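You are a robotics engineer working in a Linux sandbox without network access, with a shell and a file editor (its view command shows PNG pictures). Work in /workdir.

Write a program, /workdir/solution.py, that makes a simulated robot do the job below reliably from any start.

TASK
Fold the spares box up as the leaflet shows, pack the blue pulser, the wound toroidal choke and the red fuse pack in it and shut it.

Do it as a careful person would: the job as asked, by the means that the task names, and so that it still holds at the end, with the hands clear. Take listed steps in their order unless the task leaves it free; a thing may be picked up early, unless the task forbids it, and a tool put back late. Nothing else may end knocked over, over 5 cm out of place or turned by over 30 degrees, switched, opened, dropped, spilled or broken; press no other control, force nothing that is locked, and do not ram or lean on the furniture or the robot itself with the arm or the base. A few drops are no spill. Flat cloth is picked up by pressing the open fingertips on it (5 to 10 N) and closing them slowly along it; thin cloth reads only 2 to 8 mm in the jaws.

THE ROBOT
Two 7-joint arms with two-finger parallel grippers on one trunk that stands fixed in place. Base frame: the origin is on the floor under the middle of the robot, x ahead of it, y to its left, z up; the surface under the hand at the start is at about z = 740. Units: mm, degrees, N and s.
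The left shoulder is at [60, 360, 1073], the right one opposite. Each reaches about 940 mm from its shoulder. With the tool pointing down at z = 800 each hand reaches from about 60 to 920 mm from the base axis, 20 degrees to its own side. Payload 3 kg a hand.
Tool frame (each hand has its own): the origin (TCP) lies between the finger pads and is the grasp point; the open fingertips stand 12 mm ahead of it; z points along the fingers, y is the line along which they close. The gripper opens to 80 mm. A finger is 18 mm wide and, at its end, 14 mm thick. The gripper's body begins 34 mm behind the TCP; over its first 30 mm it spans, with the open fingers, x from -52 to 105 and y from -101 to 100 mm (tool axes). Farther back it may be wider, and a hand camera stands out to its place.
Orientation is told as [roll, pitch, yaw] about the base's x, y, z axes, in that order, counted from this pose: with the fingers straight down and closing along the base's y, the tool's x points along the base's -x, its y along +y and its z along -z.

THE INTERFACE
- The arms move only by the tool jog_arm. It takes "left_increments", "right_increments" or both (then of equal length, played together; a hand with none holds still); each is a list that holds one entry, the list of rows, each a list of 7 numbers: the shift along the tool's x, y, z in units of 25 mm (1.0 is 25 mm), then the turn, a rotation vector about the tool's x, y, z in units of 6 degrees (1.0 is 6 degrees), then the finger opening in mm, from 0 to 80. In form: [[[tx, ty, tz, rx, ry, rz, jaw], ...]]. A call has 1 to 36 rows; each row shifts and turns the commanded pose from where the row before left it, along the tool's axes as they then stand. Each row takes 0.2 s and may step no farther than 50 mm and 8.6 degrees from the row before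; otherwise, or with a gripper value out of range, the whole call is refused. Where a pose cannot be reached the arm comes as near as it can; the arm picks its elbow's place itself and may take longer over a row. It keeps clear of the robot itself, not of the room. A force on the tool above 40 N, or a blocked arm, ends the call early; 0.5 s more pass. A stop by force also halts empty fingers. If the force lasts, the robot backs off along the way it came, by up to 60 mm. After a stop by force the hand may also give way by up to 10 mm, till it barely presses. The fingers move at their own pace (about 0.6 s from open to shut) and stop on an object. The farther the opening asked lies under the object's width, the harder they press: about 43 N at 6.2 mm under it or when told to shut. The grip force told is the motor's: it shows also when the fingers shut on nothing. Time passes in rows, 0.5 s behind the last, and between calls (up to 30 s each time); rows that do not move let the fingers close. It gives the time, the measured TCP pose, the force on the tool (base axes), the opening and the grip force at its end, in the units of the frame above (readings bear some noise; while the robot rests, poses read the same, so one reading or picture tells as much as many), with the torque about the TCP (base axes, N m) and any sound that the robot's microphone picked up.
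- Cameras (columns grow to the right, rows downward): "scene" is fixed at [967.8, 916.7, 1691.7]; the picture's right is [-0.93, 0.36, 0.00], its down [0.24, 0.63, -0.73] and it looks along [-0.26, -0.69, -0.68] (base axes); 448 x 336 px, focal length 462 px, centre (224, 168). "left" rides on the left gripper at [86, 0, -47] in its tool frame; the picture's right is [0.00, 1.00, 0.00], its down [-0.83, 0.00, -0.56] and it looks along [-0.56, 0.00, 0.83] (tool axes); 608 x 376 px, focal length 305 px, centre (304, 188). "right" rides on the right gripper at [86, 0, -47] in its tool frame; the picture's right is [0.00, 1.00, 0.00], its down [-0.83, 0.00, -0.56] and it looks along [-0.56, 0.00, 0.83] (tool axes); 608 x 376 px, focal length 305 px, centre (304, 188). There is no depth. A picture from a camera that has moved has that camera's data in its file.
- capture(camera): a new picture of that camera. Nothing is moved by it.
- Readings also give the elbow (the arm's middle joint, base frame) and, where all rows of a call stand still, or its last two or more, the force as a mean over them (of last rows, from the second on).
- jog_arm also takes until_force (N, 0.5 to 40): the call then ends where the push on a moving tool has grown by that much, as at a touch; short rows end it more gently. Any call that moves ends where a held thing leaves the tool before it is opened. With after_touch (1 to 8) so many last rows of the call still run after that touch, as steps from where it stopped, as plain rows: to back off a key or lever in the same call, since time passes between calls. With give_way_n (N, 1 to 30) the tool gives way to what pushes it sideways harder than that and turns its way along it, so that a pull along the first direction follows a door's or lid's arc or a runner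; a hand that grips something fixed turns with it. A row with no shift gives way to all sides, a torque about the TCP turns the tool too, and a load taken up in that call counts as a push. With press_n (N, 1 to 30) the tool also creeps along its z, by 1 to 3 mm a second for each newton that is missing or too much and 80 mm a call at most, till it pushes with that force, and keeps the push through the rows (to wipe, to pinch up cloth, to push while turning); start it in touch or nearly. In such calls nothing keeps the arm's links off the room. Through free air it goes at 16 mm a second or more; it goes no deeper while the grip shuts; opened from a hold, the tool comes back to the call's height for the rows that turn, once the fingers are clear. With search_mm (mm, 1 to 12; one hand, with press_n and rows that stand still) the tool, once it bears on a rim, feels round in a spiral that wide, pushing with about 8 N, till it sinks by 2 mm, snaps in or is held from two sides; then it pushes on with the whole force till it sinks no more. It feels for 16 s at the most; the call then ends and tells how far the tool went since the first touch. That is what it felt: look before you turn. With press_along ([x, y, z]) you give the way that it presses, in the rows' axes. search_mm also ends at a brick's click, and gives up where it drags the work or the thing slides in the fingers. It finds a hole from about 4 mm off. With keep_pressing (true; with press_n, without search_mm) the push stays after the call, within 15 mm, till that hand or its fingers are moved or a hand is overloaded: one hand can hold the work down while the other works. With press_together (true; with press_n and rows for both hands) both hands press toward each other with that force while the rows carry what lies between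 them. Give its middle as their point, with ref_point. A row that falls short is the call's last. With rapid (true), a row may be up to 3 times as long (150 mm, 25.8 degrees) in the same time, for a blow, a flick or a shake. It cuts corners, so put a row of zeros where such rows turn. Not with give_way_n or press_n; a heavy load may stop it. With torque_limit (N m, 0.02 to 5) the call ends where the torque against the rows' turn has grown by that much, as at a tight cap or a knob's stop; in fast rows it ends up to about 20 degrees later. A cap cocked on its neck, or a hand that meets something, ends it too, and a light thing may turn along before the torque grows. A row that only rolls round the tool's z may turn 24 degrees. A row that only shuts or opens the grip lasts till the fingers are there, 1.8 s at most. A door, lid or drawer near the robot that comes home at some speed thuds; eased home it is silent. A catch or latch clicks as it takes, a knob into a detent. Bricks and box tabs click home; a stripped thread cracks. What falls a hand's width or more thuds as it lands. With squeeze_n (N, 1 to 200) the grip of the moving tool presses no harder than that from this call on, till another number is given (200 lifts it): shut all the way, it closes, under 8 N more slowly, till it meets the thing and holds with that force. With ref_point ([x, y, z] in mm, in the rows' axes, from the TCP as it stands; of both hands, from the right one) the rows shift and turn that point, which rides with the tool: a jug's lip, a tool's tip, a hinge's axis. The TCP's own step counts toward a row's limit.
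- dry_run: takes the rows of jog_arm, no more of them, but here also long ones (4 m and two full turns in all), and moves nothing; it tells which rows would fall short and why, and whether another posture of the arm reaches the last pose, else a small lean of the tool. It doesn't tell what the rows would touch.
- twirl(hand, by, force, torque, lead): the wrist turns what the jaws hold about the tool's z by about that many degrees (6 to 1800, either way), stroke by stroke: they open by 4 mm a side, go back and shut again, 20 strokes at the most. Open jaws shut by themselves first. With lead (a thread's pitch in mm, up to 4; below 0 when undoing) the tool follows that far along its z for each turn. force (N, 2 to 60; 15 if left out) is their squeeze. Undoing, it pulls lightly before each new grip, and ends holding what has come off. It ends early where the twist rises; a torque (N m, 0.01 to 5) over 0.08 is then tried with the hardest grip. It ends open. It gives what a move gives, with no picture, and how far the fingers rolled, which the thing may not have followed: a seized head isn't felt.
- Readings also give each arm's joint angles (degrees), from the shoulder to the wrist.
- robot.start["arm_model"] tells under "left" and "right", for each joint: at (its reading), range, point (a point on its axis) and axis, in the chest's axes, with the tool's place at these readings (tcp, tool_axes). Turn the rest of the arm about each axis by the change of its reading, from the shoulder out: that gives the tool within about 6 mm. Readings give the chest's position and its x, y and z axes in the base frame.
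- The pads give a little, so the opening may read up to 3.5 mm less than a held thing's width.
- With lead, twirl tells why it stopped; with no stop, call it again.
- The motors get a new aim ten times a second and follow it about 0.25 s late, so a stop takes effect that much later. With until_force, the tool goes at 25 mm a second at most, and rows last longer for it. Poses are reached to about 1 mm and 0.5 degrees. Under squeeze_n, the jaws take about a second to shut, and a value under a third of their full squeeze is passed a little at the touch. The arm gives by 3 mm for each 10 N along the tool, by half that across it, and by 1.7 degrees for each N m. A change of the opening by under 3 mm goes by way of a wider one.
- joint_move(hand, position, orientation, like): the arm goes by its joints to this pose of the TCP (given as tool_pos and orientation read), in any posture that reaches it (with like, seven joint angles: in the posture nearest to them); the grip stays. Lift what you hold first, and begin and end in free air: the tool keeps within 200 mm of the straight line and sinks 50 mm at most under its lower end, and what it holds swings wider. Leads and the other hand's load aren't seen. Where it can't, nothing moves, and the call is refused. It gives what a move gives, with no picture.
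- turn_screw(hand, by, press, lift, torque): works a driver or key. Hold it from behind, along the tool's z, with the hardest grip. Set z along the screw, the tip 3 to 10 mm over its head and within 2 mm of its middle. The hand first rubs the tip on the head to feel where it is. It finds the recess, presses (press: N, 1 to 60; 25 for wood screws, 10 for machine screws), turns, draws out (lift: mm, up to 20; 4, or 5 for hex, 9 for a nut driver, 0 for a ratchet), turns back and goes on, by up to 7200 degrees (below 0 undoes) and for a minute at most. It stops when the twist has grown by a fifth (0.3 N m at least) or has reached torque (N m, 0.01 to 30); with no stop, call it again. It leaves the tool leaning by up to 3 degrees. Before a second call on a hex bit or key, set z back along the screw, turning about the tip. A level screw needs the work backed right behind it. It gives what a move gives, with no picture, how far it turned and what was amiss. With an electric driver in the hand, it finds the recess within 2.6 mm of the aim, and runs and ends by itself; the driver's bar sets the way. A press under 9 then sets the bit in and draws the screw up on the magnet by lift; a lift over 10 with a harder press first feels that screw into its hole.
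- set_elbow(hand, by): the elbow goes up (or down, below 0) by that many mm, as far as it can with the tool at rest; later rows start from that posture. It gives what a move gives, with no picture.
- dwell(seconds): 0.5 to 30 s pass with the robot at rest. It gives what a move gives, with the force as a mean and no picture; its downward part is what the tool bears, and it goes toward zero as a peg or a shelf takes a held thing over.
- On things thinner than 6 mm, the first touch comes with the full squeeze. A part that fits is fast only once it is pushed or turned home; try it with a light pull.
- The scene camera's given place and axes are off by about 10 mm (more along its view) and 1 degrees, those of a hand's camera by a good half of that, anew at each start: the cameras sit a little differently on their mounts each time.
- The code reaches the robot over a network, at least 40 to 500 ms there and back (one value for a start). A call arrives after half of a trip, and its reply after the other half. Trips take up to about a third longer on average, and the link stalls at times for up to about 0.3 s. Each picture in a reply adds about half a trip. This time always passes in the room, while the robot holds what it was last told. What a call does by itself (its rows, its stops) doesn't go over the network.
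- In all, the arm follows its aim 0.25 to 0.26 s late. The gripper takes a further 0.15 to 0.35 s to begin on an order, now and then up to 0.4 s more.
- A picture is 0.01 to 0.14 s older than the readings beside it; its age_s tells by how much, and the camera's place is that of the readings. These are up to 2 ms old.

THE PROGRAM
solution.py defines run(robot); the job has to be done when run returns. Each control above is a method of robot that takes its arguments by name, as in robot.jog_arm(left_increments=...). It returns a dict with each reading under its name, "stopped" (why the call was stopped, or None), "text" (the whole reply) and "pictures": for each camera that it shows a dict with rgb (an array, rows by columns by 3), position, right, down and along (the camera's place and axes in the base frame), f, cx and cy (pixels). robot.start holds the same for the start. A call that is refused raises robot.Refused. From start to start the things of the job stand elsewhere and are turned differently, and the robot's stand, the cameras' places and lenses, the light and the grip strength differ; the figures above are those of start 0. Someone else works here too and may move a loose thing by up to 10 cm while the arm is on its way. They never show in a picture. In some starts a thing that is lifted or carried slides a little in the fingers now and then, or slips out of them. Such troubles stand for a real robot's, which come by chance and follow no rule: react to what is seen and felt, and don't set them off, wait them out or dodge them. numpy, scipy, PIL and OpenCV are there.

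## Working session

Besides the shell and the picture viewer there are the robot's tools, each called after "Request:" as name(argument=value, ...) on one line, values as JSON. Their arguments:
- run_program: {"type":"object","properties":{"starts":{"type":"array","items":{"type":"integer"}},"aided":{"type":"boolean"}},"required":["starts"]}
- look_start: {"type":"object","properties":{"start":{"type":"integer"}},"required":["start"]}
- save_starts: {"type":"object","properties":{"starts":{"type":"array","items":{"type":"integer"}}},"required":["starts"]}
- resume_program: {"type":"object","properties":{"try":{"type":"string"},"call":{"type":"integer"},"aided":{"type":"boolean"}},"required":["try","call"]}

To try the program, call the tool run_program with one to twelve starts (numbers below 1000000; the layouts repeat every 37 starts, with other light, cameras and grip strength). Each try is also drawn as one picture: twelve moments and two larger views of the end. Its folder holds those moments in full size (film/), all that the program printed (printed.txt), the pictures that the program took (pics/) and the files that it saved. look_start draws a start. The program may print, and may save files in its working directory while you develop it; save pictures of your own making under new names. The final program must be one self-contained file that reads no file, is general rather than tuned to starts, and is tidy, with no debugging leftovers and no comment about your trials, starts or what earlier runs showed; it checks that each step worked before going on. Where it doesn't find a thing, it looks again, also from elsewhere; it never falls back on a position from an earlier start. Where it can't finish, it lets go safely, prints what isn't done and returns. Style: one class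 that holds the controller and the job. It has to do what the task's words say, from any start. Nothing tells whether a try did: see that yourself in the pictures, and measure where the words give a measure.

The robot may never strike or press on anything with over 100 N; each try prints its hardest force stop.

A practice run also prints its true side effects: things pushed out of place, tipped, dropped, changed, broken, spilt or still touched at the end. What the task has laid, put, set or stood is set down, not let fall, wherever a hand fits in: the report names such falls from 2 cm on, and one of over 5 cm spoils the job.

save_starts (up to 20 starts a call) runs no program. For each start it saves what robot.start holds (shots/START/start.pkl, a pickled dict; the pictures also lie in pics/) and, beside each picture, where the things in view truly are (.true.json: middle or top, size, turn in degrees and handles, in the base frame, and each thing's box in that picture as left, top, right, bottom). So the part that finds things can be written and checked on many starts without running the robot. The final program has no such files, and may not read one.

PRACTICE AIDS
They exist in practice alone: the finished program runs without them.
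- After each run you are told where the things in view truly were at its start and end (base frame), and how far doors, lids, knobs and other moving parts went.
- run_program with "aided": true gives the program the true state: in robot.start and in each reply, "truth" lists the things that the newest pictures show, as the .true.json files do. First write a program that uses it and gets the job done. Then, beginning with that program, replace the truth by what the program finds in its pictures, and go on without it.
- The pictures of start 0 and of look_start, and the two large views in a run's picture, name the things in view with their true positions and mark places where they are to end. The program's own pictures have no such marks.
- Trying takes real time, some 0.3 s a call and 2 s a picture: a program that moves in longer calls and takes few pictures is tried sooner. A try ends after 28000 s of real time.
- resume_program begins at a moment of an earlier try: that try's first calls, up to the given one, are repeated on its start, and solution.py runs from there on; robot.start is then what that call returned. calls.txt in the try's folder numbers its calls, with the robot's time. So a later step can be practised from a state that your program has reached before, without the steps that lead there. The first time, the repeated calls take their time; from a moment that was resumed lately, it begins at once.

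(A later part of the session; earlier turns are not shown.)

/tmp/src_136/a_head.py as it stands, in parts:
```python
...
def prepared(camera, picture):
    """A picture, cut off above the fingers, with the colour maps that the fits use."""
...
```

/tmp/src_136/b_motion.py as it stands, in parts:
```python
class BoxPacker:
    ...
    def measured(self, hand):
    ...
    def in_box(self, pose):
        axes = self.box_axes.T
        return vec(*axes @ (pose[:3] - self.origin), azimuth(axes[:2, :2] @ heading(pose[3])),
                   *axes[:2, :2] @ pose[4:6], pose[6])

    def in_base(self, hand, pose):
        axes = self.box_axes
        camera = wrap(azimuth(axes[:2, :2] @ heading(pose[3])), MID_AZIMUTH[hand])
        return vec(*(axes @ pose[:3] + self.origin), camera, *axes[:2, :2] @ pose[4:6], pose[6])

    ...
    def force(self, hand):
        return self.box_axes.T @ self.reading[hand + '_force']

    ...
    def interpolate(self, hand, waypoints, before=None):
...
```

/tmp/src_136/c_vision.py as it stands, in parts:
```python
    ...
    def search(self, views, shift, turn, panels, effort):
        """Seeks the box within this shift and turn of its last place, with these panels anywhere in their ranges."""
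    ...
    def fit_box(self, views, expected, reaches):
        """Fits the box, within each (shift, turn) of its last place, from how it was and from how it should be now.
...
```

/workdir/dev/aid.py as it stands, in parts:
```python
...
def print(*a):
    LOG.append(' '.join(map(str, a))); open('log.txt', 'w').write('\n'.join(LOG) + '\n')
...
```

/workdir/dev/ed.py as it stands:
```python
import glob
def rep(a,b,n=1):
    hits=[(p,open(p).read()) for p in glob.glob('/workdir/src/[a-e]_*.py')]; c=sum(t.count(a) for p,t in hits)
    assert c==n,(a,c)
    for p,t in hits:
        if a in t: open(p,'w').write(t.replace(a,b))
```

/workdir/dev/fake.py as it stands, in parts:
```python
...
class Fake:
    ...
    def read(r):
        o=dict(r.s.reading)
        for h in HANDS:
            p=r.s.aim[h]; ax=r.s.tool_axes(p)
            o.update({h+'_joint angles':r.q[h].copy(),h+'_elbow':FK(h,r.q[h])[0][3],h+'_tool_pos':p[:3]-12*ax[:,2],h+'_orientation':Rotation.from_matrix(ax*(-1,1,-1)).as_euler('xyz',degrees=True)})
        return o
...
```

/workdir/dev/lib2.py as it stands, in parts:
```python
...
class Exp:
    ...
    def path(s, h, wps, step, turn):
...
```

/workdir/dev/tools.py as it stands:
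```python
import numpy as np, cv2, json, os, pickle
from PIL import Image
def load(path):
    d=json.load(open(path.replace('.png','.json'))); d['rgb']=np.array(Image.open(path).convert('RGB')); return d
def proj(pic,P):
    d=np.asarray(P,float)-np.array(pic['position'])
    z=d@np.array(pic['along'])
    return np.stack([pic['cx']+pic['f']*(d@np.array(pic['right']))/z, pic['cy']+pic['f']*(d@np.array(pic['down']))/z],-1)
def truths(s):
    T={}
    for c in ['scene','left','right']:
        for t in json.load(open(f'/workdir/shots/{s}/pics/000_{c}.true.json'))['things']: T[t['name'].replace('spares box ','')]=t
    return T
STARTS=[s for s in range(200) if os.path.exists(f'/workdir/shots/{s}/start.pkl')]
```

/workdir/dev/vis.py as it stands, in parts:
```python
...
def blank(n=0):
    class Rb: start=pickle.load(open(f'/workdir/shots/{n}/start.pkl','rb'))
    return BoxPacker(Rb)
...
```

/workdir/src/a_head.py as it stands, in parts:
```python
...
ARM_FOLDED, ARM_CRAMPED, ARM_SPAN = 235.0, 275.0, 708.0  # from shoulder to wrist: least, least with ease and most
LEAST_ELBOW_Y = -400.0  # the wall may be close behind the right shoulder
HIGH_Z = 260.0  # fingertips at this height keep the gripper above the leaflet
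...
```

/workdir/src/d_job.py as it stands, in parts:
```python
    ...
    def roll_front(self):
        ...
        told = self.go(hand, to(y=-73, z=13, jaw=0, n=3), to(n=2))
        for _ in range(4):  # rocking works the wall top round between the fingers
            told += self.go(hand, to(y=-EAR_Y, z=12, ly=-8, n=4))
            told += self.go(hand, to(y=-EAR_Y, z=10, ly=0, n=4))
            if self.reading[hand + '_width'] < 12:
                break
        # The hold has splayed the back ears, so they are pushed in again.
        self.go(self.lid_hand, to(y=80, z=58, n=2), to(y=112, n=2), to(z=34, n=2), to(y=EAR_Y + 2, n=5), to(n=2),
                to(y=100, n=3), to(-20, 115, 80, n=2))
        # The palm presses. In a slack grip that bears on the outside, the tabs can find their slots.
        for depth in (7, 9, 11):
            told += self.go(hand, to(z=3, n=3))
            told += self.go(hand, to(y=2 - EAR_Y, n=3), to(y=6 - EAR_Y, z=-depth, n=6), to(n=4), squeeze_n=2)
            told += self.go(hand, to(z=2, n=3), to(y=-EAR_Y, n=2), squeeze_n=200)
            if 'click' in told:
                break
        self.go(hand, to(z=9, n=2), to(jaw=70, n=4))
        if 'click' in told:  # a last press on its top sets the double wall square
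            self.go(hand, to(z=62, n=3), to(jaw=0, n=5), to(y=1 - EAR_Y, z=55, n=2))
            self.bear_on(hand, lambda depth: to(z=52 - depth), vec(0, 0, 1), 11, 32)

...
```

Request:
resume_program(try="137_start403", call=124, aided=true)

```text
start 403: the program ran to its end; ended at 296 s after 1 calls; force stops 0; side effects: kitbox front is still touched; kitbox inner is still touched; kitbox right back ear is still touched; kitbox left back ear is still touched; picture: runs/139_start403/film.png
truly, at the start (base frame, mm): spares box middle [404.0, 2.0, 741.0], turned -67.0 degrees; blue pulser middle [834.0, -155.0, 750.0], turned 126.0 degrees; spares box inside top [405.0, 2.0, 743.0], turned -67.0 degrees; wound toroidal choke middle [612.0, -149.0, 750.0], turned -85.0 degrees; red fuse pack middle [521.0, -192.0, 750.0], turned -15.0 degrees; leaflet middle [648.0, -357.0, 873.0], turned -178.0 degrees; spares box right front ear middle [349.0, -136.0, 741.0], turned to -0.0 degrees (shut 90.0, open 0.0); spares box right side middle [445.0, -95.0, 741.0], turned to -0.0 degrees (shut 90.0, open 0.0); spares box left lid wing middle [554.0, 170.0, 741.0], turned to 0.0 degrees (shut 90.0, open 0.0); spares box left back ear middle [457.0, 139.0, 741.0], turned to 0.0 degrees (shut 90.0, open 0.0); spares box lid middle [589.0, 81.0, 741.0], turned to -0.0 degrees (shut 90.0, open 0.0); spares box lid flap middle [675.0, 117.0, 741.0], turned to 0.0 degrees (shut 90.0, open 0.0); spares box right back ear middle [540.0, -55.0, 741.0], turned to 0.0 degrees (shut 90.0, open 0.0); spares box back wall middle [499.0, 42.0, 741.0], turned to -0.0 degrees (shut 90.0, open 0.0); spares box front wall middle [309.0, -39.0, 741.0], turned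 to -0.0 degrees (shut 90.0, open 0.0); spares box wall top middle [284.0, -49.0, 741.0], turned to -0.0 degrees (shut 90.0, open 0.0)
truly, at the end (base frame, mm): spares box middle [450.0, 16.0, 741.0], turned -67.0 degrees; blue pulser middle [834.0, -155.0, 750.0], turned 126.0 degrees; spares box inside top [451.0, 16.0, 743.0], turned -67.0 degrees; wound toroidal choke middle [612.0, -149.0, 750.0], turned -85.0 degrees; red fuse pack middle [521.0, -192.0, 750.0], turned -15.0 degrees; spares box front wall middle [377.0, -16.0, 766.0], turned to 90.5 degrees (shut 90.0, open 0.0); spares box inner wall middle [383.0, -13.0, 769.0], turned to 119.9 degrees (shut 90.0, open 0.0); spares box wall top middle [380.0, -14.0, 791.0], turned to 59.6 degrees (shut 90.0, open 0.0); spares box right front ear middle [401.0, -63.0, 766.0], turned to 90.0 degrees (shut 90.0, open 0.0); spares box back wall middle [544.0, 57.0, 741.0], turned to 0.1 degrees (shut 90.0, open 0.0); spares box left back ear middle [498.0, 95.0, 765.0], turned to 90.2 degrees (shut 90.0, open 0.0); spares box right back ear middle [542.0, -4.0, 766.0], turned to 88.8 degrees (shut 90.0, open 0.0); spares box right side middle [482.0, -59.0, 766.0], turned to 89.5 degrees (shut 90.0, open 0.0); spares box lid middle [634.0, 96.0, 741.0], turned to -0.1 degrees (shut 90.0, open 0.0); spares box left lid wing middle [599.0, 185.0, 742.0], turned to 0.2 degrees (shut 90.0, open 0.0); spares box right lid wing middle [675.0, 10.0, 742.0], turned to 0.1 degrees (shut 90.0, open 0.0)
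truly, parts that move: spares box right front ear turns from 90 (shut) to 0 (open) degrees: -0 at the start, -54.7 to 90 on the way, 90 at the end; spares box right side turns from 90 (shut) to 0 (open) degrees: -0 at the start, -0 to 154 on the way, 89.5 at the end; spares box left lid wing turns from 90 (shut) to 0 (open) degrees: 0 at the start, 0 to 0.2 on the way, 0.2 at the end; spares box left back ear turns from 90 (shut) to 0 (open) degrees: 0 at the start, -56.9 to 96.1 on the way, 90.2 at the end; spares box lid turns from 90 (shut) to 0 (open) degrees: -0 at the start, -0.1 to 0.7 on the way, -0.1 at the end; spares box lid flap turns from 90 (shut) to 0 (open) degrees: 0 at the start, 0 to 0.1 on the way, 0.1 at the end; spares box right back ear turns from 90 (shut) to 0 (open) degrees: 0 at the start, -54.7 to 94.6 on the way, 88.8 at the end; spares box back wall turns from 90 (shut) to 0 (open) degrees: -0 at the start, -0.1 to 0.2 on the way, 0.1 at the end
time_s: 295.9; left_tool_pos: [524.1, 48.8, 796.4]; left_orientation: [0.3, -19.7, -156.3]; left_force: [1.1, 2.2, 9.0]; left_torque: [0.07, 0.0, -0.04]; left_width: 59.6; left_finger_force: 0.1; left_joint angles: [21.7, 33.0, 8.8, 115.1, 15.8, 45.1, -139.1]; left_elbow: [280.9, 261.4, 1291.7]; right_tool_pos: [383.8, -22.6, 762.3]; right_orientation: [0.0, -0.1, 113.8]; right_force: [-4.3, -4.9, 2.9]; right_torque: [0.18, -0.09, -0.09]; right_width: 8.9; right_finger_force: 29.9; right_joint angles: [45.4, 25.4, 0.6, 141.1, -0.7, 13.5, -67.2]; right_elbow: [208.7, -211.1, 1320.8]; right joints allow a turn about the tool's z of: [230.0, -190.0]; chest position: [-0.2, 0.2, 1072.9]; chest axes: [[1.0, 0.0, 0.0003], [0.0, 1.0, 0.0001], [-0.0003, -0.0001, 1.0]]
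```

```bash
cd /workdir && cat /tmp/roll.py | head -30; python3 /tmp/roll.py 135 136 138 | cut -c1-230; dev/G 138_start403 116 129
```

```text
import pickle,numpy as np,sys,glob,re
sys.path.insert(0,'/workdir/dev')
from vis import *
for pre in sys.argv[1:]:
  for d in sorted(glob.glob(f'/workdir/runs/{pre}*')):
    try: R=[pickle.loads(r) for r in pickle.load(open(d+'/records.pkl','rb'))]
    except Exception: continue
    L=[l for l in open(d+'/log.txt') if ' roll_front ' in l]
    if len(L)<6: continue
    ns=[int(l.split()[0][1:]) for l in L]; out=d.split('/')[-1]
    for k in (0,1,2,4):
        r=[r for r in R if r['n']<=ns[k]][-1]; s=blank(); s.__dict__.update(r['state']); t=r['true']; p=s.in_box(r['meas'][s.tray_hand])
        b=r['T']['spares box']; off=(s.box_axes.T@(vec(*b['centre'])-s.origin))[1]
        out+=f" | {t['front wall']:.0f} {t['wall top']:.0f} {t['inner wall']:.0f}"+(f" w{p[6]:.0f}" if k else f" st{s.stretch(s.tray_hand,r['meas'][s.tray_hand]):.0f} z{p[2]:.0f} b{off:.0f}")
    print(out,'stops',sum('stopped' in l for l in L),'n',len(L))
135_start259 | 40 1 49 st438 z55 b-1 | 90 10 135 w30 | 90 36 129 w17 | 90 60 120 w9 stops 0 n 14
135_start260 | 40 0 46 st386 z56 b1 | 90 9 137 w29 | 90 8 138 w29 | 91 55 124 w10 stops 1 n 15
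135_start261 | 42 0 45 st397 z54 b-1 | 90 10 135 w30 | 90 38 129 w17 | 90 59 120 w9 stops 0 n 14
135_start262 | 41 1 46 st394 z54 b-0 | 90 10 136 w30 | 90 31 131 w19 | 91 56 122 w9 stops 2 n 16
135_start264 | 40 1 48 st332 z54 b0 | 90 9 138 w29 | 91 33 132 w18 | 91 58 122 w9 stops 0 n 14
135_start265 | 40 0 48 st364 z54 b-1 | 90 10 136 w30 | 90 35 130 w18 | 91 58 122 w9 stops 0 n 14
135_start267 | 41 0 47 st366 z54 b0 | 90 10 136 w30 | 91 35 130 w17 | 90 59 120 w9 stops 0 n 14
135_start277 | 41 1 46 st495 z54 b-0 | 90 9 136 w30 | 91 26 134 w19 | 91 57 122 w9 stops 0 n 14
135_start280 | 40 0 47 st344 z54 b-1 | 90 11 135 w29 | 90 33 130 w18 | 91 58 121 w9 stops 1 n 15
135_start281 | 41 1 49 st267 z56 b-0 | 90 9 138 w29 | 91 30 133 w18 | 91 57 122 w9 stops 0 n 14
135_start289 | 40 0 49 st335 z56 b-0 | 90 10 135 w30 | 90 37 128 w17 | 91 59 120 w9 stops 0 n 14
135_start293 | 42 1 46 st392 z54 b-0 | 90 17 126 w30 | 90 46 124 w15 | 90 60 119 w9 stops 0 n 14
136_start268 | 41 0 46 st408 z55 b-1 | 90 12 134 w30 | 90 37 129 w17 | 91 58 121 w9 stops 0 n 14
136_start270 | 42 0 44 st436 z55 b0 | 90 15 129 w30 | 91 47 125 w15 | 90 60 119 w9 stops 0 n 14
136_start271 | 41 0 46 st389 z55 b-0 | 90 16 129 w30 | 90 40 126 w17 | 90 60 120 w9 stops 1 n 15
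136_start272 | 40 1 50 st330 z54 b-0 | 90 12 133 w30 | 90 39 128 w16 | 90 60 120 w9 stops 0 n 11
136_start273 | 39 0 48 st305 z56 b-1 | 90 11 134 w29 | 90 39 128 w16 | 90 59 120 w9 stops 0 n 14
136_start276 | 43 1 45 st349 z55 b0 | 90 13 131 w30 | 90 38 127 w18 | 91 58 121 w9 stops 0 n 14
136_start278 | 41 0 46 st297 z55 b1 | 90 12 135 w30 | 91 38 129 w17 | 90 60 120 w9 stops 0 n 11
136_start280 | 39 0 48 st337 z56 b-0 | 88 7 134 w32 | 91 31 133 w17 | 91 57 122 w9 stops 0 n 14
136_start284 | 39 1 51 st303 z56 b0 | 90 11 134 w29 | 90 40 128 w16 | 90 60 120 w9 stops 0 n 14
136_start286 | 42 1 47 st691 z54 b2 | 90 16 130 w29 | 90 43 126 w16 | 90 60 119 w9 stops 0 n 11
136_start294 | 42 3 46 st645 z55 b1 | 90 13 135 w29 | 91 41 128 w16 | 90 60 120 w9 stops 0 n 11
136_start295 | 40 1 48 st420 z55 b-0 | 89 15 121 w35 | 90 16 129 w28 | 91 39 129 w16 stops 2 n 16
138_start396 | 43 1 46 st326 z54 b-1 | 86 4 129 w39 | 86 4 131 w38 | 91 12 140 w26 stops 0 n 16
138_start403 | 40 0 47 st265 z53 b1 | 90 17 130 w30 | 90 44 126 w16 | 90 60 120 w9 stops 1 n 12
#116 roll_front t285 B[8.6 -76.8 12.6] F[2 3 3] w10 | box=[1 -2]-0t0 RS=88 RB=88 WT=58 IW=121
#117 roll_front t286 B[8.6 -78.1 12.] F[1 -3 7] w9 | WT=60
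#118 roll_front t291 A[-21.2 116.3 80.1] F[1 0 0] w61 | box=[1 -1]-0t0 RB=90 IW=119
#119 roll_front t292 B[8.3 -77.1 11.9] F[1 -7 24] w9 | 
#120 roll_front t293 B[9.1 -76.7 7.8] F[0 0 2] w9 | box=[2 -1]-0t0 WT=62 IW=117 // stopped in row 2 (right hand): t
#121 roll_front t297 B[8.2 -69.7 4.8] F[3 -11 32] w12 A[-20.4 114.5 80.9] F[0 0 -1] w61 | box=[0 4]1t0 WT=87 IW=93 // heard: click, click
#122 roll_front t298 B[8.9 -74.4 5.1] F[1 3 6] w9 | box=[1 2]1t1 WT=89
#123 roll_front t301 B[9.8 -75.9 8.9] F[0 0 0] w70 | box=[2 -1]-0t0 WT=87
#124 roll_front t305 B[9.2 -75.3 54.5] F[0 -1 0] w0 | 
#125 bear_on t306 B[9.1 -74. 51.1] F[6 -5 26] w0 | 
#126 bear_on t308 B[9. -73.8 51.] F[3 -11 31] w0 | box=[2 0]-0t0 WT=89
#127 rise t309 A[-20. 114.2 130.6] F[0 0 0] w61 B[8.9 -74.5 127.6] F[0 -1 0] w0 | WT=87
#129 fit q0.78 err[-1.2 -0.5 0.3] 
```

```bash
cd /workdir && cat > /tmp/re.py <<'E'
import sys,pickle,glob; sys.path.insert(0,'/workdir/dev')
from vis import *
R=[pickle.loads(r) for r in pickle.load(open('/workdir/runs/138_start403/records.pkl','rb'))]
r=[r for r in R if r['n']<=110][-1]; s=blank(); s.__dict__.update(r['state']); print(s.origin,s.yaw,s.angle)
V=[prepared(f.split('_')[-1][:-4],load(f)) for f in sorted(glob.glob('/workdir/runs/137_start403/pics/14[01]*.png'))]
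print(s.fit_box(V,dict(zip(FRONT,(41,12,38))),[(10,4)]),s.origin.tolist(),s.yaw, s.in_box(vec(383.8,-22.6,750.3,0,0,0,0)))
E
python3 /tmp/re.py; for r in 135_start259 135_start262 136_start271 136_start276 136_start284; do grep -A12 "roll_front.*A\[-2" runs/$r/log.txt | grep roll_front | sed 's/  */ /g; s/\[ /[/g; s/ e[lr]=-*[0-9]*//g' | sed -n 2,9p | cut -c1-150; echo; done
```

```text
#109 roll_front t264 B[0.4 -77. 12.3] F[0 -6 21] w9 | 
#110 roll_front t267 B[0.4 -69.5 6.8] F[-1 -9 28] w12 | box=[0 5]1t0 WT=69 IW=108
#111 roll_front t269 B[-0.3 -74.5 6.9] F[1 3 9] w9 | box=[1 1]0t0 IW=110
#112 roll_front t270 B[-0.5 -74.8 6.9] F[1 -1 9] w9 | 
#113 roll_front t274 B[0.3 -68.6 5.3] F[-3 -9 28] w12 | box=[0 6]0t0 WT=82 IW=99 // heard: click, click
#114 roll_front t275 B[0.9 -74.5 5.3] F[1 3 5] w10 | box=[1 1]0t0
#115 roll_front t278 B[0.4 -76. 9.8] F[0 0 0] w70 | box=[1 -1]0t0
#116 roll_front t281 B[-0.1 -75.3 55. ] F[0 0 0] w0 | 


#101 roll_front t253 B[5.2 -75.6 13. ] F[1 -8 23] w9 | box=[0 1]0t0
#102 roll_front t256 B[4.4 -69.2 6.8] F[0 -11 28] w11 | box=[-1 5]1t0 WT=69 IW=109
#103 roll_front t258 B[4.8 -69.2 6.8] F[-1 0 1] w9 | box=[0 7]0t0 WT=72 // stopped in row 2 (right hand): t
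#104 roll_front t260 B[3.7 -72.7 6.5] F[1 1 10] w9 A[-19.9 115.1 80.3] F[0 -1 0] w61 | box=[0 3]0t0
#105 roll_front t261 B[3.7 -73.6 6.7] F[0 1 11] w9 | box=[-1 3]0t0
#106 roll_front t264 B[3.2 -67.9 4.8] F[0 -13 32] w12 | box=[-2 6]1t0 LS=89 RS=89 WT=88 IW=93 // heard: click, click
#107 roll_front t266 B[3.8 -73.4 4.7] F[-1 2 7] w9 | box=[-1 3]0t0
#108 roll_front t268 B[4.2 -75.1 8.7] F[0 1 0] w70 | box=[-1 0]0t0

#118 roll_front t322 B[-0.8 -75. 11.9] F[-3 -7 22] w9 | WT=60
#119 roll_front t326 B[0.7 -67.4 6.8] F[-3 -11 31] w12 | box=[2 6]1t0 WT=69 IW=107
#120 roll_front t328 B[-0.2 -72.3 6.8] F[2 3 10] w9 | box=[1 4]-0t1 WT=72
#121 roll_front t329 B[-0.4 -73.1 6.7] F[0 2 6] w9 | box=[2 3]-0t0
#122 roll_front t333 B[0.3 -67.6 4.7] F[-2 -11 31] w13 | box=[1 7]1t0 WT=87 IW=93 // heard: click, click
#123 roll_front t335 B[-0.4 -72.7 5. ] F[0 -1 7] w9 | box=[0 3]1t1
#124 roll_front t338 B[-1.1 -74.3 8.9] F[-1 0 0] w70 | box=[0 1]1t0
#125 roll_front t343 B[-0.9 -72.9 55.4] F[-1 1 -1] w0 | 

Traceback (most recent call last):
  File "/tmp/re.py", line 1, in <module>
    import sys,pickle,glob; sys.path.insert(0,'/workdir/dev')
  File "/tmp/re.py", line 1, in <module>
    import sys,pickle,glob; sys.path.insert(0,'/workdir/dev')
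AttributeError: module 're' has no attribute 'compile' (consider renaming '/tmp/re.py' since it has the same name as the standard library module named 're' and prevents importing that standard library module)
```

```bash
cd /workdir && mv /tmp/re.py /tmp/refit.py; python3 /tmp/refit.py; for r in runs/13[56]*; do echo -n "$(basename $r) "; grep roll_front $r/log.txt | python3 -c "
import sys,re
L=list(sys.stdin); i=next(i for i,l in enumerate(L) if re.search(r'A\[ *-[12]\d\.\d? +11',l))
for l in L[i+1:-2]:
    m=re.search(r'B\[(.*?)\] F\[(.*?)\]',l); p=m.group(1).split(); f=m.group(2).split(); w=re.search(r'WT=(\d+)',l)
    print(f'z{float(p[2]):.0f}:{f[1]},{f[2]}'+(' WT'+w.group(1) if w else '')+('!' if 'stopped' in l else '')+('C' if 'click' in l else ''),end=' | ')
print()"; done
```

```text
[447.1  20.  740. ] -66.8229954637556 {'floor': np.float64(0.0), 'front wall': np.float64(39.90315642089567), 'wall top': np.float64(1.867645104374044), 'inner wall': np.float64(46.63364114464625), 'back wall': np.float64(0.0), 'lid': np.float64(-0.8494633953822132), 'flap': np.float64(0.0), 'left side': np.float64(77.84359331216719), 'right side': np.float64(79.81978959531652), 'left front ear': np.float64(82.83677016879358), 'right front ear': np.float64(84.00756598596563), 'left back ear': np.float64(88.47660339719992), 'right back ear': np.float64(90.7572617561102), 'left wing': np.float64(0.0), 'right wing': np.float64(0.0)}
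0.8419436552519113 [450.48698352380376, 16.556761642507713, 740.0] -66.25990262584197 [  9.  -76.8  10.3  66.3   0.    0.    0. ]
135_start259 z12:-6,21 | z7:-9,28 WT69 | z7:3,9 | z7:-1,9 | z5:-9,28 WT82C | z5:3,5 | 
135_start260 z12:-7,22 | z7:-9,32 WT69 | z7:2,8 | z7:1,7 | z5:-11,30 WT84C | z5:0,6 | 
135_start261 z13:-8,21 | z7:-10,28 WT69 | z7:3,7 | z7:2,7 | z5:-9,28 WT84C | z5:2,6 | 
135_start262 z12:-7,18 | z7:-11,28 WT69 | z7:-1,5! | z7:3,10 | z7:3,10 | z5:-10,32 WT87C | z5:-1,3 WT89! | z5:3,7 | 
135_start264 z10:-6,17 | z7:-12,35 WT69 | z7:3,11 WT71 | z7:0,12 | z5:-11,32 WT87C | z5:3,7 WT89 | 
135_start265 z12:-7,18 | z7:-10,31 WT69 | z6:1,10 WT72 | z6:1,6 | z5:-10,31 WT86C | z5:0,7 | 
135_start267 z12:-7,18 | z7:-9,30 WT69 | z7:4,10 | z7:1,9 | z5:-11,31 WT86C | z5:2,6 WT88 | 
135_start277 z12:-6,16 | z7:-7,24 WT69 | z7:3,7 | z7:0,8 | z6:-9,25 WT80C | z6:2,6 | 
135_start280 z12:-7,20 | z7:-11,33 WT69 | z7:3,9 | z7:2,8 | z5:-7,31 WT87C | z5:0,1 WT89! | z5:2,5 | 
135_start281 z13:-9,22 | z7:-10,32 WT69 | z7:3,9 | z7:-1,9 | z5:-9,33 WT88C | z5:2,4 | 
135_start289 z14:-6,21 | z7:-9,30 WT69 | z7:2,8 | z7:0,6 | z5:-11,32 WT82C | z6:1,8 | 
135_start293 z14:-10,24 | z7:-11,31 WT69 | z6:3,8 WT72 | z7:1,5 | z5:-12,30 WT82C | z6:0,6 | 
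136_start268 z12:-5,18 | z7:-11,28 WT69 | z7:1,8 WT73 | z7:0,8 | z5:-11,29 WT83C | z5:1,2 WT85 | 
136_start270 z14:-7,24 | z7:-10,29 WT69 | z7:2,8 WT72 | z7:0,6 | z6:-8,28 WT82C | z5:2,6 | 
136_start271 z13:-8,23 | z7:-11,28 WT69 | z7:0,1 WT72! | z6:1,10 | z7:1,11 | z5:-13,32 WT88C | z5:2,7 | 
136_start272 z14:-7,22 | z5:-7,28 WT84C | z5:2,5 | 
136_start273 z13:-7,20 | z7:-12,31 WT69 | z7:2,9 WT71 | z7:-1,8 | z5:-9,32 WT87C | z5:0,7 | 
136_start276 z12:-7,22 WT60 | z7:-11,31 WT69 | z7:3,10 WT72 | z7:2,6 | z5:-11,31 WT87C | z5:-1,7 | 
136_start278 z12:-5,20 | z5:-6,28 WT85C | z5:0,6 | 
136_start280 z13:-5,22 | z7:-10,29 WT69 | z7:2,6 | z7:1,7 | z5:-8,30 WT85C | z5:1,7 WT87 | 
136_start284 z13:-8,25 | z7:-11,30 WT69 | z7:2,8 | z7:0,12 | z5:-9,31 WT86C | z5:1,5 | 
136_start286 z13:1,17 | z6:-4,24 WT80C | z6:2,7 | 
136_start294 z12:5,18 | z6:-4,23 WT81C | z6:1,7 | 
136_start295 z11:-7,18 | z7:-11,31 WT69 | z7:4,10 | z7:1,8 | z5:-12,30 WT83C | z6:0,7 | 
```

```bash
cd /workdir && cat > /tmp/e.py <<'E'
exec(open('/workdir/dev/ed.py').read())
rep('''                to(y=100, n=3), to(-20, 115, 80, n=2))
        # The palm presses. In a slack grip that bears on the outside, the tabs can find their slots.
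''','''                to(y=100, n=3), to(-20, 115, 80, n=2))
        self.press_tabs(told)

    def press_tabs(self, told):
        """The palm presses. In a slack grip that bears on the outside, the tabs can find their slots."""
        hand = self.tray_hand
''')
E
python3 /tmp/e.py; cat > /tmp/p403 <<'E'
L={h:s.in_box(s.aim[h]) for h in HANDS}; s.origin=vec(450.487,16.557,740); s.yaw=-66.26; s.aim={h:s.in_base(h,L[h]) for h in HANDS}; s.go(s.lid_hand, to(y=80, z=58, n=2), to(y=112, n=2), to(z=34, n=2), to(y=EAR_Y + 2, n=5), to(n=2), to(y=100, n=3), to(-20, 115, 80, n=2))
E
dev/mk "$(cat /tmp/p403); s.press_tabs('')" Logged 138_start403 117
```

```text
(no output)
```

Request:
resume_program(try="137_start403", call=124, aided=true)

```text
start 403: the program ran to its end; ended at 315 s after 9 calls; force stops 4, the hardest at 47 N; side effects: kitbox front is still touched; kitbox inner is still touched; kitbox roll is still touched; picture: runs/140_start403/film.png
truly, at the start (base frame, mm): spares box middle [404.0, 2.0, 741.0], turned -67.0 degrees; blue pulser middle [834.0, -155.0, 750.0], turned 126.0 degrees; spares box inside top [405.0, 2.0, 743.0], turned -67.0 degrees; wound toroidal choke middle [612.0, -149.0, 750.0], turned -85.0 degrees; red fuse pack middle [521.0, -192.0, 750.0], turned -15.0 degrees; leaflet middle [648.0, -357.0, 873.0], turned -178.0 degrees; spares box right front ear middle [349.0, -136.0, 741.0], turned to -0.0 degrees (shut 90.0, open 0.0); spares box right side middle [445.0, -95.0, 741.0], turned to -0.0 degrees (shut 90.0, open 0.0); spares box left lid wing middle [554.0, 170.0, 741.0], turned to 0.0 degrees (shut 90.0, open 0.0); spares box left back ear middle [457.0, 139.0, 741.0], turned to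 0.0 degrees (shut 90.0, open 0.0); spares box lid middle [589.0, 81.0, 741.0], turned to -0.0 degrees (shut 90.0, open 0.0); spares box lid flap middle [675.0, 117.0, 741.0], turned to 0.0 degrees (shut 90.0, open 0.0); spares box right back ear middle [540.0, -55.0, 741.0], turned to 0.0 degrees (shut 90.0, open 0.0); spares box back wall middle [499.0, 42.0, 741.0], turned to -0.0 degrees (shut 90.0, open 0.0); spares box front wall middle [309.0, -39.0, 741.0], turned to -0.0 degrees (shut 90.0, open 0.0); spares box wall top middle [284.0, -49.0, 741.0], turned to -0.0 degrees (shut 90.0, open 0.0)
truly, at the end (base frame, mm): spares box middle [458.0, 20.0, 742.0], turned -66.0 degrees; blue pulser middle [834.0, -155.0, 750.0], turned 126.0 degrees; spares box inside top [460.0, 20.0, 743.0], turned -66.0 degrees; wound toroidal choke middle [612.0, -149.0, 750.0], turned -85.0 degrees; red fuse pack middle [521.0, -192.0, 750.0], turned -15.0 degrees; spares box front wall middle [386.0, -12.0, 766.0], turned to 89.5 degrees (shut 90.0, open 0.0); spares box inner wall middle [392.0, -10.0, 766.0], turned to 91.3 degrees (shut 90.0, open 0.0); spares box wall top middle [389.0, -11.0, 790.0], turned to 88.5 degrees (shut 90.0, open 0.0); spares box right front ear middle [410.0, -59.0, 766.0], turned to 89.6 degrees (shut 90.0, open 0.0); spares box left front ear middle [367.0, 37.0, 766.0], turned to 89.6 degrees (shut 90.0, open 0.0); spares box left back ear middle [506.0, 101.0, 766.0], turned to 88.8 degrees (shut 90.0, open 0.0); spares box back wall middle [553.0, 61.0, 742.0], turned to -0.1 degrees (shut 90.0, open 0.0); spares box right back ear middle [550.0, 0.0, 766.0], turned to 88.3 degrees (shut 90.0, open 0.0); spares box right side middle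 [491.0, -55.0, 766.0], turned to 89.2 degrees (shut 90.0, open 0.0); spares box left side middle [425.0, 95.0, 766.0], turned to 89.2 degrees (shut 90.0, open 0.0); spares box lid middle [642.0, 101.0, 742.0], turned to 0.1 degrees (shut 90.0, open 0.0)
truly, parts that move: spares box right front ear turns from 90 (shut) to 0 (open) degrees: -0 at the start, -0 to 90 on the way, 89.6 at the end; spares box right side turns from 90 (shut) to 0 (open) degrees: -0 at the start, -0 to 89.5 on the way, 89.2 at the end; spares box left lid wing turns from 90 (shut) to 0 (open) degrees: 0 at the start, 0 to 0 on the way, 0 at the end; spares box left back ear turns from 90 (shut) to 0 (open) degrees: 0 at the start, 0 to 90.1 on the way, 88.8 at the end; spares box lid turns from 90 (shut) to 0 (open) degrees: -0 at the start, -0.4 to 0.1 on the way, 0.1 at the end; spares box lid flap turns from 90 (shut) to 0 (open) degrees: 0 at the start, 0 to 0 on the way, 0 at the end; spares box right back ear turns from 90 (shut) to 0 (open) degrees: 0 at the start, 0 to 88.8 on the way, 88.3 at the end; spares box back wall turns from 90 (shut) to 0 (open) degrees: -0 at the start, -1.2 to 0.1 on the way, -0.1 at the end
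```

```bash
cd /workdir && dev/G 140 0 999 220
```

```text
#118 run t300 A[-19.4 116.9 76.1] F[0 0 0] w61 | box=[-1 0]0t0 LS=92 RS=90 LF=90 RF=90 LB=89 RB=89 FW=90 WT=60 IW=120
#119 press_tabs t301 B[8.6 -75.8 10.] F[2 -6 18] w9 | box=[0 1]0t0
#120 press_tabs t304 B[7.3 -70. 7.4] F[0 -2 3] w11 | box=[-3 5]1t0 LS=89 WT=65 IW=113 // stopped in row 10 (right hand): 
#121 press_tabs t306 B[7.4 -68.9 6.7] F[-2 -12 37] w12 A[-20.5 114.3 79.9] F[0 0 0] w61 | WT=70 IW=107
#122 press_tabs t308 B[8.7 -71. 6.6] F[-3 3 17] w9 | box=[0 5]0t1 IW=110
#123 press_tabs t309 B[9.8 -72.9 6.8] F[-1 3 11] w9 | box=[1 3]0t1
#124 press_tabs t311 B[9.4 -70. 5.2] F[0 -2 6] w12 | box=[0 5]0t0 WT=87 IW=92 // heard: click, click // stopped in row 10 (right hand): 
#125 press_tabs t313 B[9. -68.8 4.9] F[0 -2 4] w9 A[-19.3 114.5 79.7] F[0 0 1] w61 | box=[0 7]0t0 WT=89 // stopped in row 6 (right hand): t
#126 press_tabs t315 B[9.3 -67.6 5.] F[-1 0 4] w10 A[-19.9 115.1 80.7] F[0 0 0] w61 | box=[0 8]0t0 // stopped in row 6 (right hand): t
 ~~~~~~~~~~~~^^^^
 File "solution.py", line 1004, in press_tabs
 told += self.go(hand, to(y=2 - EAR_Y, n=3), to(y=6 - EAR_Y, z=-depth, n=6), to(n=4), squeeze_n=2)
 ~~~~~~~^^^^^^^^^^^^^^^^^^^^^^^^^^^^^^^^^^^^^^^^^^^^^^^^^^^^^^^^^^^^^^^^^^^^^^^^^^^^^^^^^^
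 File "solution.py", line 395, in go
 return self.move({hand: waypoints}, **options)
 ~~~~~~~~~^^^^^^^^^^^^^^^^^^^^^^^^^^^^^^
 File "solution.py", line 385, in move
 raise InterruptedError('a hand was stopped' if stop else 'a hand could not reach its place')
InterruptedError: a hand was stopped
```

```bash
cd /workdir && cat > /tmp/e.py <<'E'
exec(open('/workdir/dev/ed.py').read())
rep('''        for depth in (7, 9, 11):
            told += self.go(hand, to(z=3, n=3))
            told += self.go(hand, to(y=2 - EAR_Y, n=3), to(y=6 - EAR_Y, z=-depth, n=6), to(n=4), squeeze_n=2)
''','''        for depth in (7, 9, 11):
            told += self.go(hand, to(z=3, n=3))
            told += self.jog({hand: self.interpolate(hand, [to(y=2 - EAR_Y, n=3), to(y=6 - EAR_Y, n=6), to(n=4)])}, squeeze_n=2, press_n=29)
            self.aim[hand][2] = self.measured(hand)[2]
            self.go(hand, to(n=2))
''')
E
cp -r src /tmp/src_140; python3 /tmp/e.py; dev/mk "$(cat /tmp/p403); s.press_tabs('')" Logged 138_start403 117
```

```text
(no output)
```

Request:
resume_program(try="137_start403", call=124, aided=true)

```text
start 403: the program ran to its end; ended at 319 s after 10 calls; force stops 1, the hardest at 45 N; side effects: kitbox roll is still touched; picture: runs/141_start403/film.png
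truly, at the start (base frame, mm): spares box middle [404.0, 2.0, 741.0], turned -67.0 degrees; blue pulser middle [834.0, -155.0, 750.0], turned 126.0 degrees; spares box inside top [405.0, 2.0, 743.0], turned -67.0 degrees; wound toroidal choke middle [612.0, -149.0, 750.0], turned -85.0 degrees; red fuse pack middle [521.0, -192.0, 750.0], turned -15.0 degrees; leaflet middle [648.0, -357.0, 873.0], turned -178.0 degrees; spares box right front ear middle [349.0, -136.0, 741.0], turned to -0.0 degrees (shut 90.0, open 0.0); spares box right side middle [445.0, -95.0, 741.0], turned to -0.0 degrees (shut 90.0, open 0.0); spares box left lid wing middle [554.0, 170.0, 741.0], turned to 0.0 degrees (shut 90.0, open 0.0); spares box left back ear middle [457.0, 139.0, 741.0], turned to 0.0 degrees (shut 90.0, open 0.0); spares box lid middle [589.0, 81.0, 741.0], turned to -0.0 degrees (shut 90.0, open 0.0); spares box lid flap middle [675.0, 117.0, 741.0], turned to 0.0 degrees (shut 90.0, open 0.0); spares box right back ear middle [540.0, -55.0, 741.0], turned to 0.0 degrees (shut 90.0, open 0.0); spares box back wall middle [499.0, 42.0, 741.0], turned to -0.0 degrees (shut 90.0, open 0.0); spares box front wall middle [309.0, -39.0, 741.0], turned to -0.0 degrees (shut 90.0, open 0.0); spares box wall top middle [284.0, -49.0, 741.0], turned to -0.0 degrees (shut 90.0, open 0.0)
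truly, at the end (base frame, mm): spares box middle [457.0, 21.0, 741.0], turned -66.0 degrees; blue pulser middle [834.0, -155.0, 750.0], turned 126.0 degrees; spares box inside top [458.0, 22.0, 743.0], turned -66.0 degrees; wound toroidal choke middle [612.0, -149.0, 750.0], turned -85.0 degrees; red fuse pack middle [521.0, -192.0, 750.0], turned -15.0 degrees; spares box wall top middle [388.0, -9.0, 790.0], turned to 87.8 degrees (shut 90.0, open 0.0); spares box front wall middle [385.0, -11.0, 766.0], turned to 90.6 degrees (shut 90.0, open 0.0); spares box inner wall middle [391.0, -8.0, 766.0], turned to 91.4 degrees (shut 90.0, open 0.0); spares box right front ear middle [409.0, -58.0, 766.0], turned to 90.1 degrees (shut 90.0, open 0.0); spares box left front ear middle [366.0, 39.0, 766.0], turned to 90.1 degrees (shut 90.0, open 0.0); spares box left back ear middle [504.0, 102.0, 766.0], turned to 88.8 degrees (shut 90.0, open 0.0); spares box back wall middle [551.0, 63.0, 741.0], turned to -0.0 degrees (shut 90.0, open 0.0); spares box right back ear middle [549.0, 2.0, 766.0], turned to 88.4 degrees (shut 90.0, open 0.0); spares box right side middle [490.0, -54.0, 766.0], turned to 89.2 degrees (shut 90.0, open 0.0); spares box left side middle [424.0, 96.0, 766.0], turned to 89.2 degrees (shut 90.0, open 0.0); spares box lid middle [641.0, 103.0, 741.0], turned to -0.0 degrees (shut 90.0, open 0.0)
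truly, parts that move: spares box right front ear turns from 90 (shut) to 0 (open) degrees: -0 at the start, -0 to 90.1 on the way, 90.1 at the end; spares box right side turns from 90 (shut) to 0 (open) degrees: -0 at the start, -0 to 89.5 on the way, 89.2 at the end; spares box left lid wing turns from 90 (shut) to 0 (open) degrees: 0 at the start, 0 to 0 on the way, 0 at the end; spares box left back ear turns from 90 (shut) to 0 (open) degrees: 0 at the start, 0 to 90.1 on the way, 88.8 at the end; spares box lid turns from 90 (shut) to 0 (open) degrees: -0 at the start, -0.5 to 0.2 on the way, -0 at the end; spares box lid flap turns from 90 (shut) to 0 (open) degrees: 0 at the start, 0 to 0 on the way, 0 at the end; spares box right back ear turns from 90 (shut) to 0 (open) degrees: 0 at the start, 0 to 88.8 on the way, 88.4 at the end; spares box back wall turns from 90 (shut) to 0 (open) degrees: -0 at the start, -1.4 to 0.1 on the way, -0 at the end
```

```bash
cd /workdir && dev/G 141 0 999 260
```

```text
#118 run t300 A[-19.4 116.9 76.1] F[0 0 0] w61 | box=[-1 0]0t0 LS=92 RS=90 LF=90 RF=90 LB=89 RB=89 FW=90 WT=60 IW=120
#119 press_tabs t301 B[8.6 -75.8 10.] F[2 -6 18] w9 | box=[0 1]0t0
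#120 press_tabs t304 B[7.7 -69.6 4.8] F[1 -9 28] w12 | box=[-2 5]0t0 LS=89 WT=87 IW=94 // heard: click, click
#121 press_tabs t305 B[7.8 -69.5 4.8] F[2 -8 30] w12 | 
#122 press_tabs t307 B[7.5 -69.5 4.7] F[1 2 31] w9 | box=[-2 7]0t1 WT=89 IW=92
#123 press_tabs t309 B[8.1 -71.4 4.7] F[-2 2 16] w70 | box=[-1 6]0t1
#124 press_tabs t313 B[10.4 -74.1 51.4] F[4 -2 14] w0 | box=[-1 4]0t0
#125 bear_on t315 B[9.5 -73. 51.5] F[-3 -1 4] w14 | box=[-2 9]0t0 // stopped in row 4 (right hand): t
#126 bear_on t317 B[9.7 -71.6 50.8] F[3 -1 26] w0 A[-20. 114.6 80.8] F[0 1 0] w61 | box=[-1 8]0t0
#127 bear_on t319 B[9.6 -71.2 50.7] F[3 -6 34] w0 | 
```

```bash
cd /workdir && dev/mk "$(cat /tmp/p403); h='right'; print(s.jog({h: s.interpolate(h, [to(y=2 - EAR_Y, n=3), to(y=6 - EAR_Y, n=6), to(n=4)])}, squeeze_n=2, press_n=29)[330:]); s.go(h,to(z=19,n=3)); s.go(h,to(jaw=70,z=29,n=5))" Logged 138_start403 117
```

```text
(no output)
```

Request:
resume_program(try="137_start403", call=124, aided=true)

```text
start 403: the program ran to its end; ended at 306 s after 4 calls; force stops 0; side effects: kitbox front is still touched; picture: runs/142_start403/film.png
truly, at the start (base frame, mm): spares box middle [404.0, 2.0, 741.0], turned -67.0 degrees; blue pulser middle [834.0, -155.0, 750.0], turned 126.0 degrees; spares box inside top [405.0, 2.0, 743.0], turned -67.0 degrees; wound toroidal choke middle [612.0, -149.0, 750.0], turned -85.0 degrees; red fuse pack middle [521.0, -192.0, 750.0], turned -15.0 degrees; leaflet middle [648.0, -357.0, 873.0], turned -178.0 degrees; spares box right front ear middle [349.0, -136.0, 741.0], turned to -0.0 degrees (shut 90.0, open 0.0); spares box right side middle [445.0, -95.0, 741.0], turned to -0.0 degrees (shut 90.0, open 0.0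); spares box left lid wing middle [554.0, 170.0, 741.0], turned to 0.0 degrees (shut 90.0, open 0.0); spares box left back ear middle [457.0, 139.0, 741.0], turned to 0.0 degrees (shut 90.0, open 0.0); spares box lid middle [589.0, 81.0, 741.0], turned to -0.0 degrees (shut 90.0, open 0.0); spares box lid flap middle [675.0, 117.0, 741.0], turned to 0.0 degrees (shut 90.0, open 0.0); spares box right back ear middle [540.0, -55.0, 741.0], turned to 0.0 degrees (shut 90.0, open 0.0); spares box back wall middle [499.0, 42.0, 741.0], turned to -0.0 degrees (shut 90.0, open 0.0); spares box front wall middle [309.0, -39.0, 741.0], turned to -0.0 degrees (shut 90.0, open 0.0); spares box wall top middle [284.0, -49.0, 741.0], turned to -0.0 degrees (shut 90.0, open 0.0)
truly, at the end (base frame, mm): spares box middle [449.0, 16.0, 742.0], turned -66.0 degrees; blue pulser middle [834.0, -155.0, 750.0], turned 126.0 degrees; spares box inside top [450.0, 17.0, 743.0], turned -66.0 degrees; wound toroidal choke middle [612.0, -149.0, 750.0], turned -85.0 degrees; red fuse pack middle [521.0, -192.0, 750.0], turned -15.0 degrees; spares box front wall middle [363.0, -22.0, 762.0], turned to 52.5 degrees (shut 90.0, open 0.0); spares box inner wall middle [371.0, -18.0, 793.0], turned to 75.7 degrees (shut 90.0, open 0.0); spares box right front ear middle [399.0, -64.0, 768.0], turned to 85.2 degrees (shut 90.0, open 0.0); spares box left front ear middle [356.0, 34.0, 768.0], turned to 86.1 degrees (shut 90.0, open 0.0); spares box left back ear middle [496.0, 98.0, 767.0], turned to 89.0 degrees (shut 90.0, open 0.0); spares box back wall middle [543.0, 58.0, 742.0], turned to 0.2 degrees (shut 90.0, open 0.0); spares box right side middle [483.0, -59.0, 766.0], turned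 to 87.1 degrees (shut 90.0, open 0.0); spares box right back ear middle [541.0, -3.0, 767.0], turned to 88.5 degrees (shut 90.0, open 0.0); spares box left side middle [415.0, 92.0, 766.0], turned to 87.4 degrees (shut 90.0, open 0.0); spares box lid middle [633.0, 98.0, 741.0], turned to 0.1 degrees (shut 90.0, open 0.0); spares box left lid wing middle [597.0, 187.0, 742.0], turned to 0.2 degrees (shut 90.0, open 0.0)
truly, parts that move: spares box right front ear turns from 90 (shut) to 0 (open) degrees: -0 at the start, -0 to 90 on the way, 85.2 at the end; spares box right side turns from 90 (shut) to 0 (open) degrees: -0 at the start, -0 to 89.5 on the way, 87.1 at the end; spares box left lid wing turns from 90 (shut) to 0 (open) degrees: 0 at the start, 0 to 0.2 on the way, 0.2 at the end; spares box left back ear turns from 90 (shut) to 0 (open) degrees: 0 at the start, 0 to 90.1 on the way, 89 at the end; spares box lid turns from 90 (shut) to 0 (open) degrees: -0 at the start, -0.1 to 0.1 on the way, 0.1 at the end; spares box lid flap turns from 90 (shut) to 0 (open) degrees: 0 at the start, 0 to 0 on the way, 0 at the end; spares box right back ear turns from 90 (shut) to 0 (open) degrees: 0 at the start, 0 to 88.8 on the way, 88.5 at the end; spares box back wall turns from 90 (shut) to 0 (open) degrees: -0 at the start, -0 to 0.2 on the way, 0.2 at the end
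```

```bash
cd /workdir && dev/G 142 0 999 260
```

```text
#118 run t300 A[-19.4 116.9 76.1] F[0 0 0] w61 | box=[-1 0]0t0 LS=92 RS=90 LF=90 RF=90 LB=89 RB=89 FW=90 WT=60 IW=120
#119 run t303 B[7.6 -70.6 6.8] F[0 -11 30] w11 | box=[-2 5]0t0 LS=90 WT=69 IW=109
ht_tool_pos: [388.9, -18.9, 758.8]
right_orientation: [-0.2, -0.5, 114.2]
right_force: [-9.9, -4.4, 30.1]
right_mean force: [-9.87, -4.86, 29.15]
right_torque: [0.43, 0.07, 0.19]
right_width: 11.3
right_finger_force: 3.8
right_joint angles: [44.5, 26.5, 1.2, 140.0, -0.8, 13.2, -67.8]
right_elbow: [211.8, -209.3, 1318.2]
right joints allow a turn about the tool's z of: [230.0, -190.0]
chest position: [-0.8, -0.1, 1073.0]
chest axes: [[1.0, 0.0, 0.0006], [0.0, 1.0, 0.0001], [-0.0006, -0.0001, 1.0]]
#120 run t304 B[8.8 -69.5 7.3] F[-1 -1 5] w10 | box=[-1 6]0t0 LS=88 RS=88 IW=111
#121 run t306 B[9.3 -69.9 13.9] F[0 0 0] w70 | box=[0 -2]0t0 LF=86 RF=85 FW=52 WT=37 IW=76
```

```bash
cd /workdir && rm -r src && cp -r /tmp/src_140 src && cat > /tmp/e.py <<'E'
exec(open('/workdir/dev/ed.py').read())
rep('''        for depth in (7, 9, 11):
            told += self.go(hand, to(z=3, n=3))
            told += self.go(hand, to(y=2 - EAR_Y, n=3), to(y=6 - EAR_Y, z=-depth, n=6), to(n=4), squeeze_n=2)
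            told += self.go(hand, to(z=2, n=3), to(y=-EAR_Y, n=2), squeeze_n=200)
''','''        for _ in range(5):
            inward = self.interpolate(hand, [to(y=2 - EAR_Y, n=3), to(y=6 - EAR_Y, n=6), to(n=4)])
            told += self.jog({hand: inward}, squeeze_n=2, press_n=30)
            self.aim[hand][2] = self.measured(hand)[2] - ARM_GIVE * self.force(hand)[2]
            told += self.go(hand, to(z=3, n=3), to(y=-EAR_Y, n=2), to(n=3), squeeze_n=200)
''')
rep('''LEAST_ELBOW_Y =''','''ARM_GIVE = .38  # mm for each newton
LEAST_ELBOW_Y =''')
E
python3 /tmp/e.py;  dev/mk "s.aim={h:s.measured(h) for h in HANDS}; s.origin=vec(450.487,16.557,740); s.yaw=-66.26; s.survey(dict(zip(FRONT,(89,85,95)))); s.fold_front()" Logged 138_start403 117
```

```text
(no output)
```

Request:
resume_program(try="137_start403", call=132, aided=true)

```text
start 403: the program ran to its end; ended at 366 s after 24 calls; force stops 4, the hardest at 42 N; side effects: none; picture: runs/143_start403/film.png
truly, at the start (base frame, mm): spares box middle [404.0, 2.0, 741.0], turned -67.0 degrees; blue pulser middle [834.0, -155.0, 750.0], turned 126.0 degrees; spares box inside top [405.0, 2.0, 743.0], turned -67.0 degrees; wound toroidal choke middle [612.0, -149.0, 750.0], turned -85.0 degrees; red fuse pack middle [521.0, -192.0, 750.0], turned -15.0 degrees; leaflet middle [648.0, -357.0, 873.0], turned -178.0 degrees; spares box right front ear middle [349.0, -136.0, 741.0], turned to -0.0 degrees (shut 90.0, open 0.0); spares box right side middle [445.0, -95.0, 741.0], turned to -0.0 degrees (shut 90.0, open 0.0); spares box left lid wing middle [554.0, 170.0, 741.0], turned to 0.0 degrees (shut 90.0, open 0.0); spares box left back ear middle [457.0, 139.0, 741.0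], turned to 0.0 degrees (shut 90.0, open 0.0); spares box lid middle [589.0, 81.0, 741.0], turned to -0.0 degrees (shut 90.0, open 0.0); spares box lid flap middle [675.0, 117.0, 741.0], turned to 0.0 degrees (shut 90.0, open 0.0); spares box right back ear middle [540.0, -55.0, 741.0], turned to 0.0 degrees (shut 90.0, open 0.0); spares box back wall middle [499.0, 42.0, 741.0], turned to -0.0 degrees (shut 90.0, open 0.0); spares box front wall middle [309.0, -39.0, 741.0], turned to -0.0 degrees (shut 90.0, open 0.0); spares box wall top middle [284.0, -49.0, 741.0], turned to -0.0 degrees (shut 90.0, open 0.0)
truly, at the end (base frame, mm): spares box middle [469.0, 23.0, 742.0], turned -66.0 degrees; blue pulser middle [834.0, -155.0, 750.0], turned 126.0 degrees; spares box inside top [471.0, 23.0, 743.0], turned -66.0 degrees; wound toroidal choke middle [612.0, -149.0, 750.0], turned -85.0 degrees; red fuse pack middle [521.0, -192.0, 750.0], turned -15.0 degrees; spares box inner wall middle [370.0, -22.0, 783.0], turned to 75.4 degrees (shut 90.0, open 0.0); spares box wall top middle [355.0, -29.0, 764.0], turned to 37.5 degrees (shut 90.0, open 0.0); spares box right front ear middle [419.0, -59.0, 768.0], turned to 82.8 degrees (shut 90.0, open 0.0); spares box left back ear middle [516.0, 105.0, 767.0], turned to 88.9 degrees (shut 90.0, open 0.0); spares box front wall middle [377.0, -19.0, 751.0], turned to 23.7 degrees (shut 90.0, open 0.0); spares box left front ear middle [376.0, 40.0, 767.0], turned to 86.1 degrees (shut 90.0, open 0.0); spares box back wall middle [563.0, 65.0, 742.0], turned to -0.1 degrees (shut 90.0, open 0.0); spares box right back ear middle [562.0, 3.0, 767.0], turned to 88.4 degrees (shut 90.0, open 0.0); spares box lid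 middle [652.0, 106.0, 741.0], turned to 0.0 degrees (shut 90.0, open 0.0); spares box left side middle [435.0, 98.0, 766.0], turned to 86.9 degrees (shut 90.0, open 0.0); spares box right side middle [503.0, -53.0, 766.0], turned to 86.0 degrees (shut 90.0, open 0.0)
truly, parts that move: spares box right front ear turns from 90 (shut) to 0 (open) degrees: -0 at the start, -0 to 90 on the way, 82.8 at the end; spares box right side turns from 90 (shut) to 0 (open) degrees: -0 at the start, -0 to 89.5 on the way, 86 at the end; spares box left lid wing turns from 90 (shut) to 0 (open) degrees: 0 at the start, 0 to 0.2 on the way, 0.2 at the end; spares box left back ear turns from 90 (shut) to 0 (open) degrees: 0 at the start, 0 to 90.1 on the way, 88.9 at the end; spares box lid turns from 90 (shut) to 0 (open) degrees: -0 at the start, -0.1 to 0.4 on the way, 0 at the end; spares box lid flap turns from 90 (shut) to 0 (open) degrees: 0 at the start, 0 to 0 on the way, 0 at the end; spares box right back ear turns from 90 (shut) to 0 (open) degrees: 0 at the start, 0 to 88.8 on the way, 88.4 at the end; spares box back wall turns from 90 (shut) to 0 (open) degrees: -0 at the start, -0.5 to 0.1 on the way, -0.1 at the end
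```

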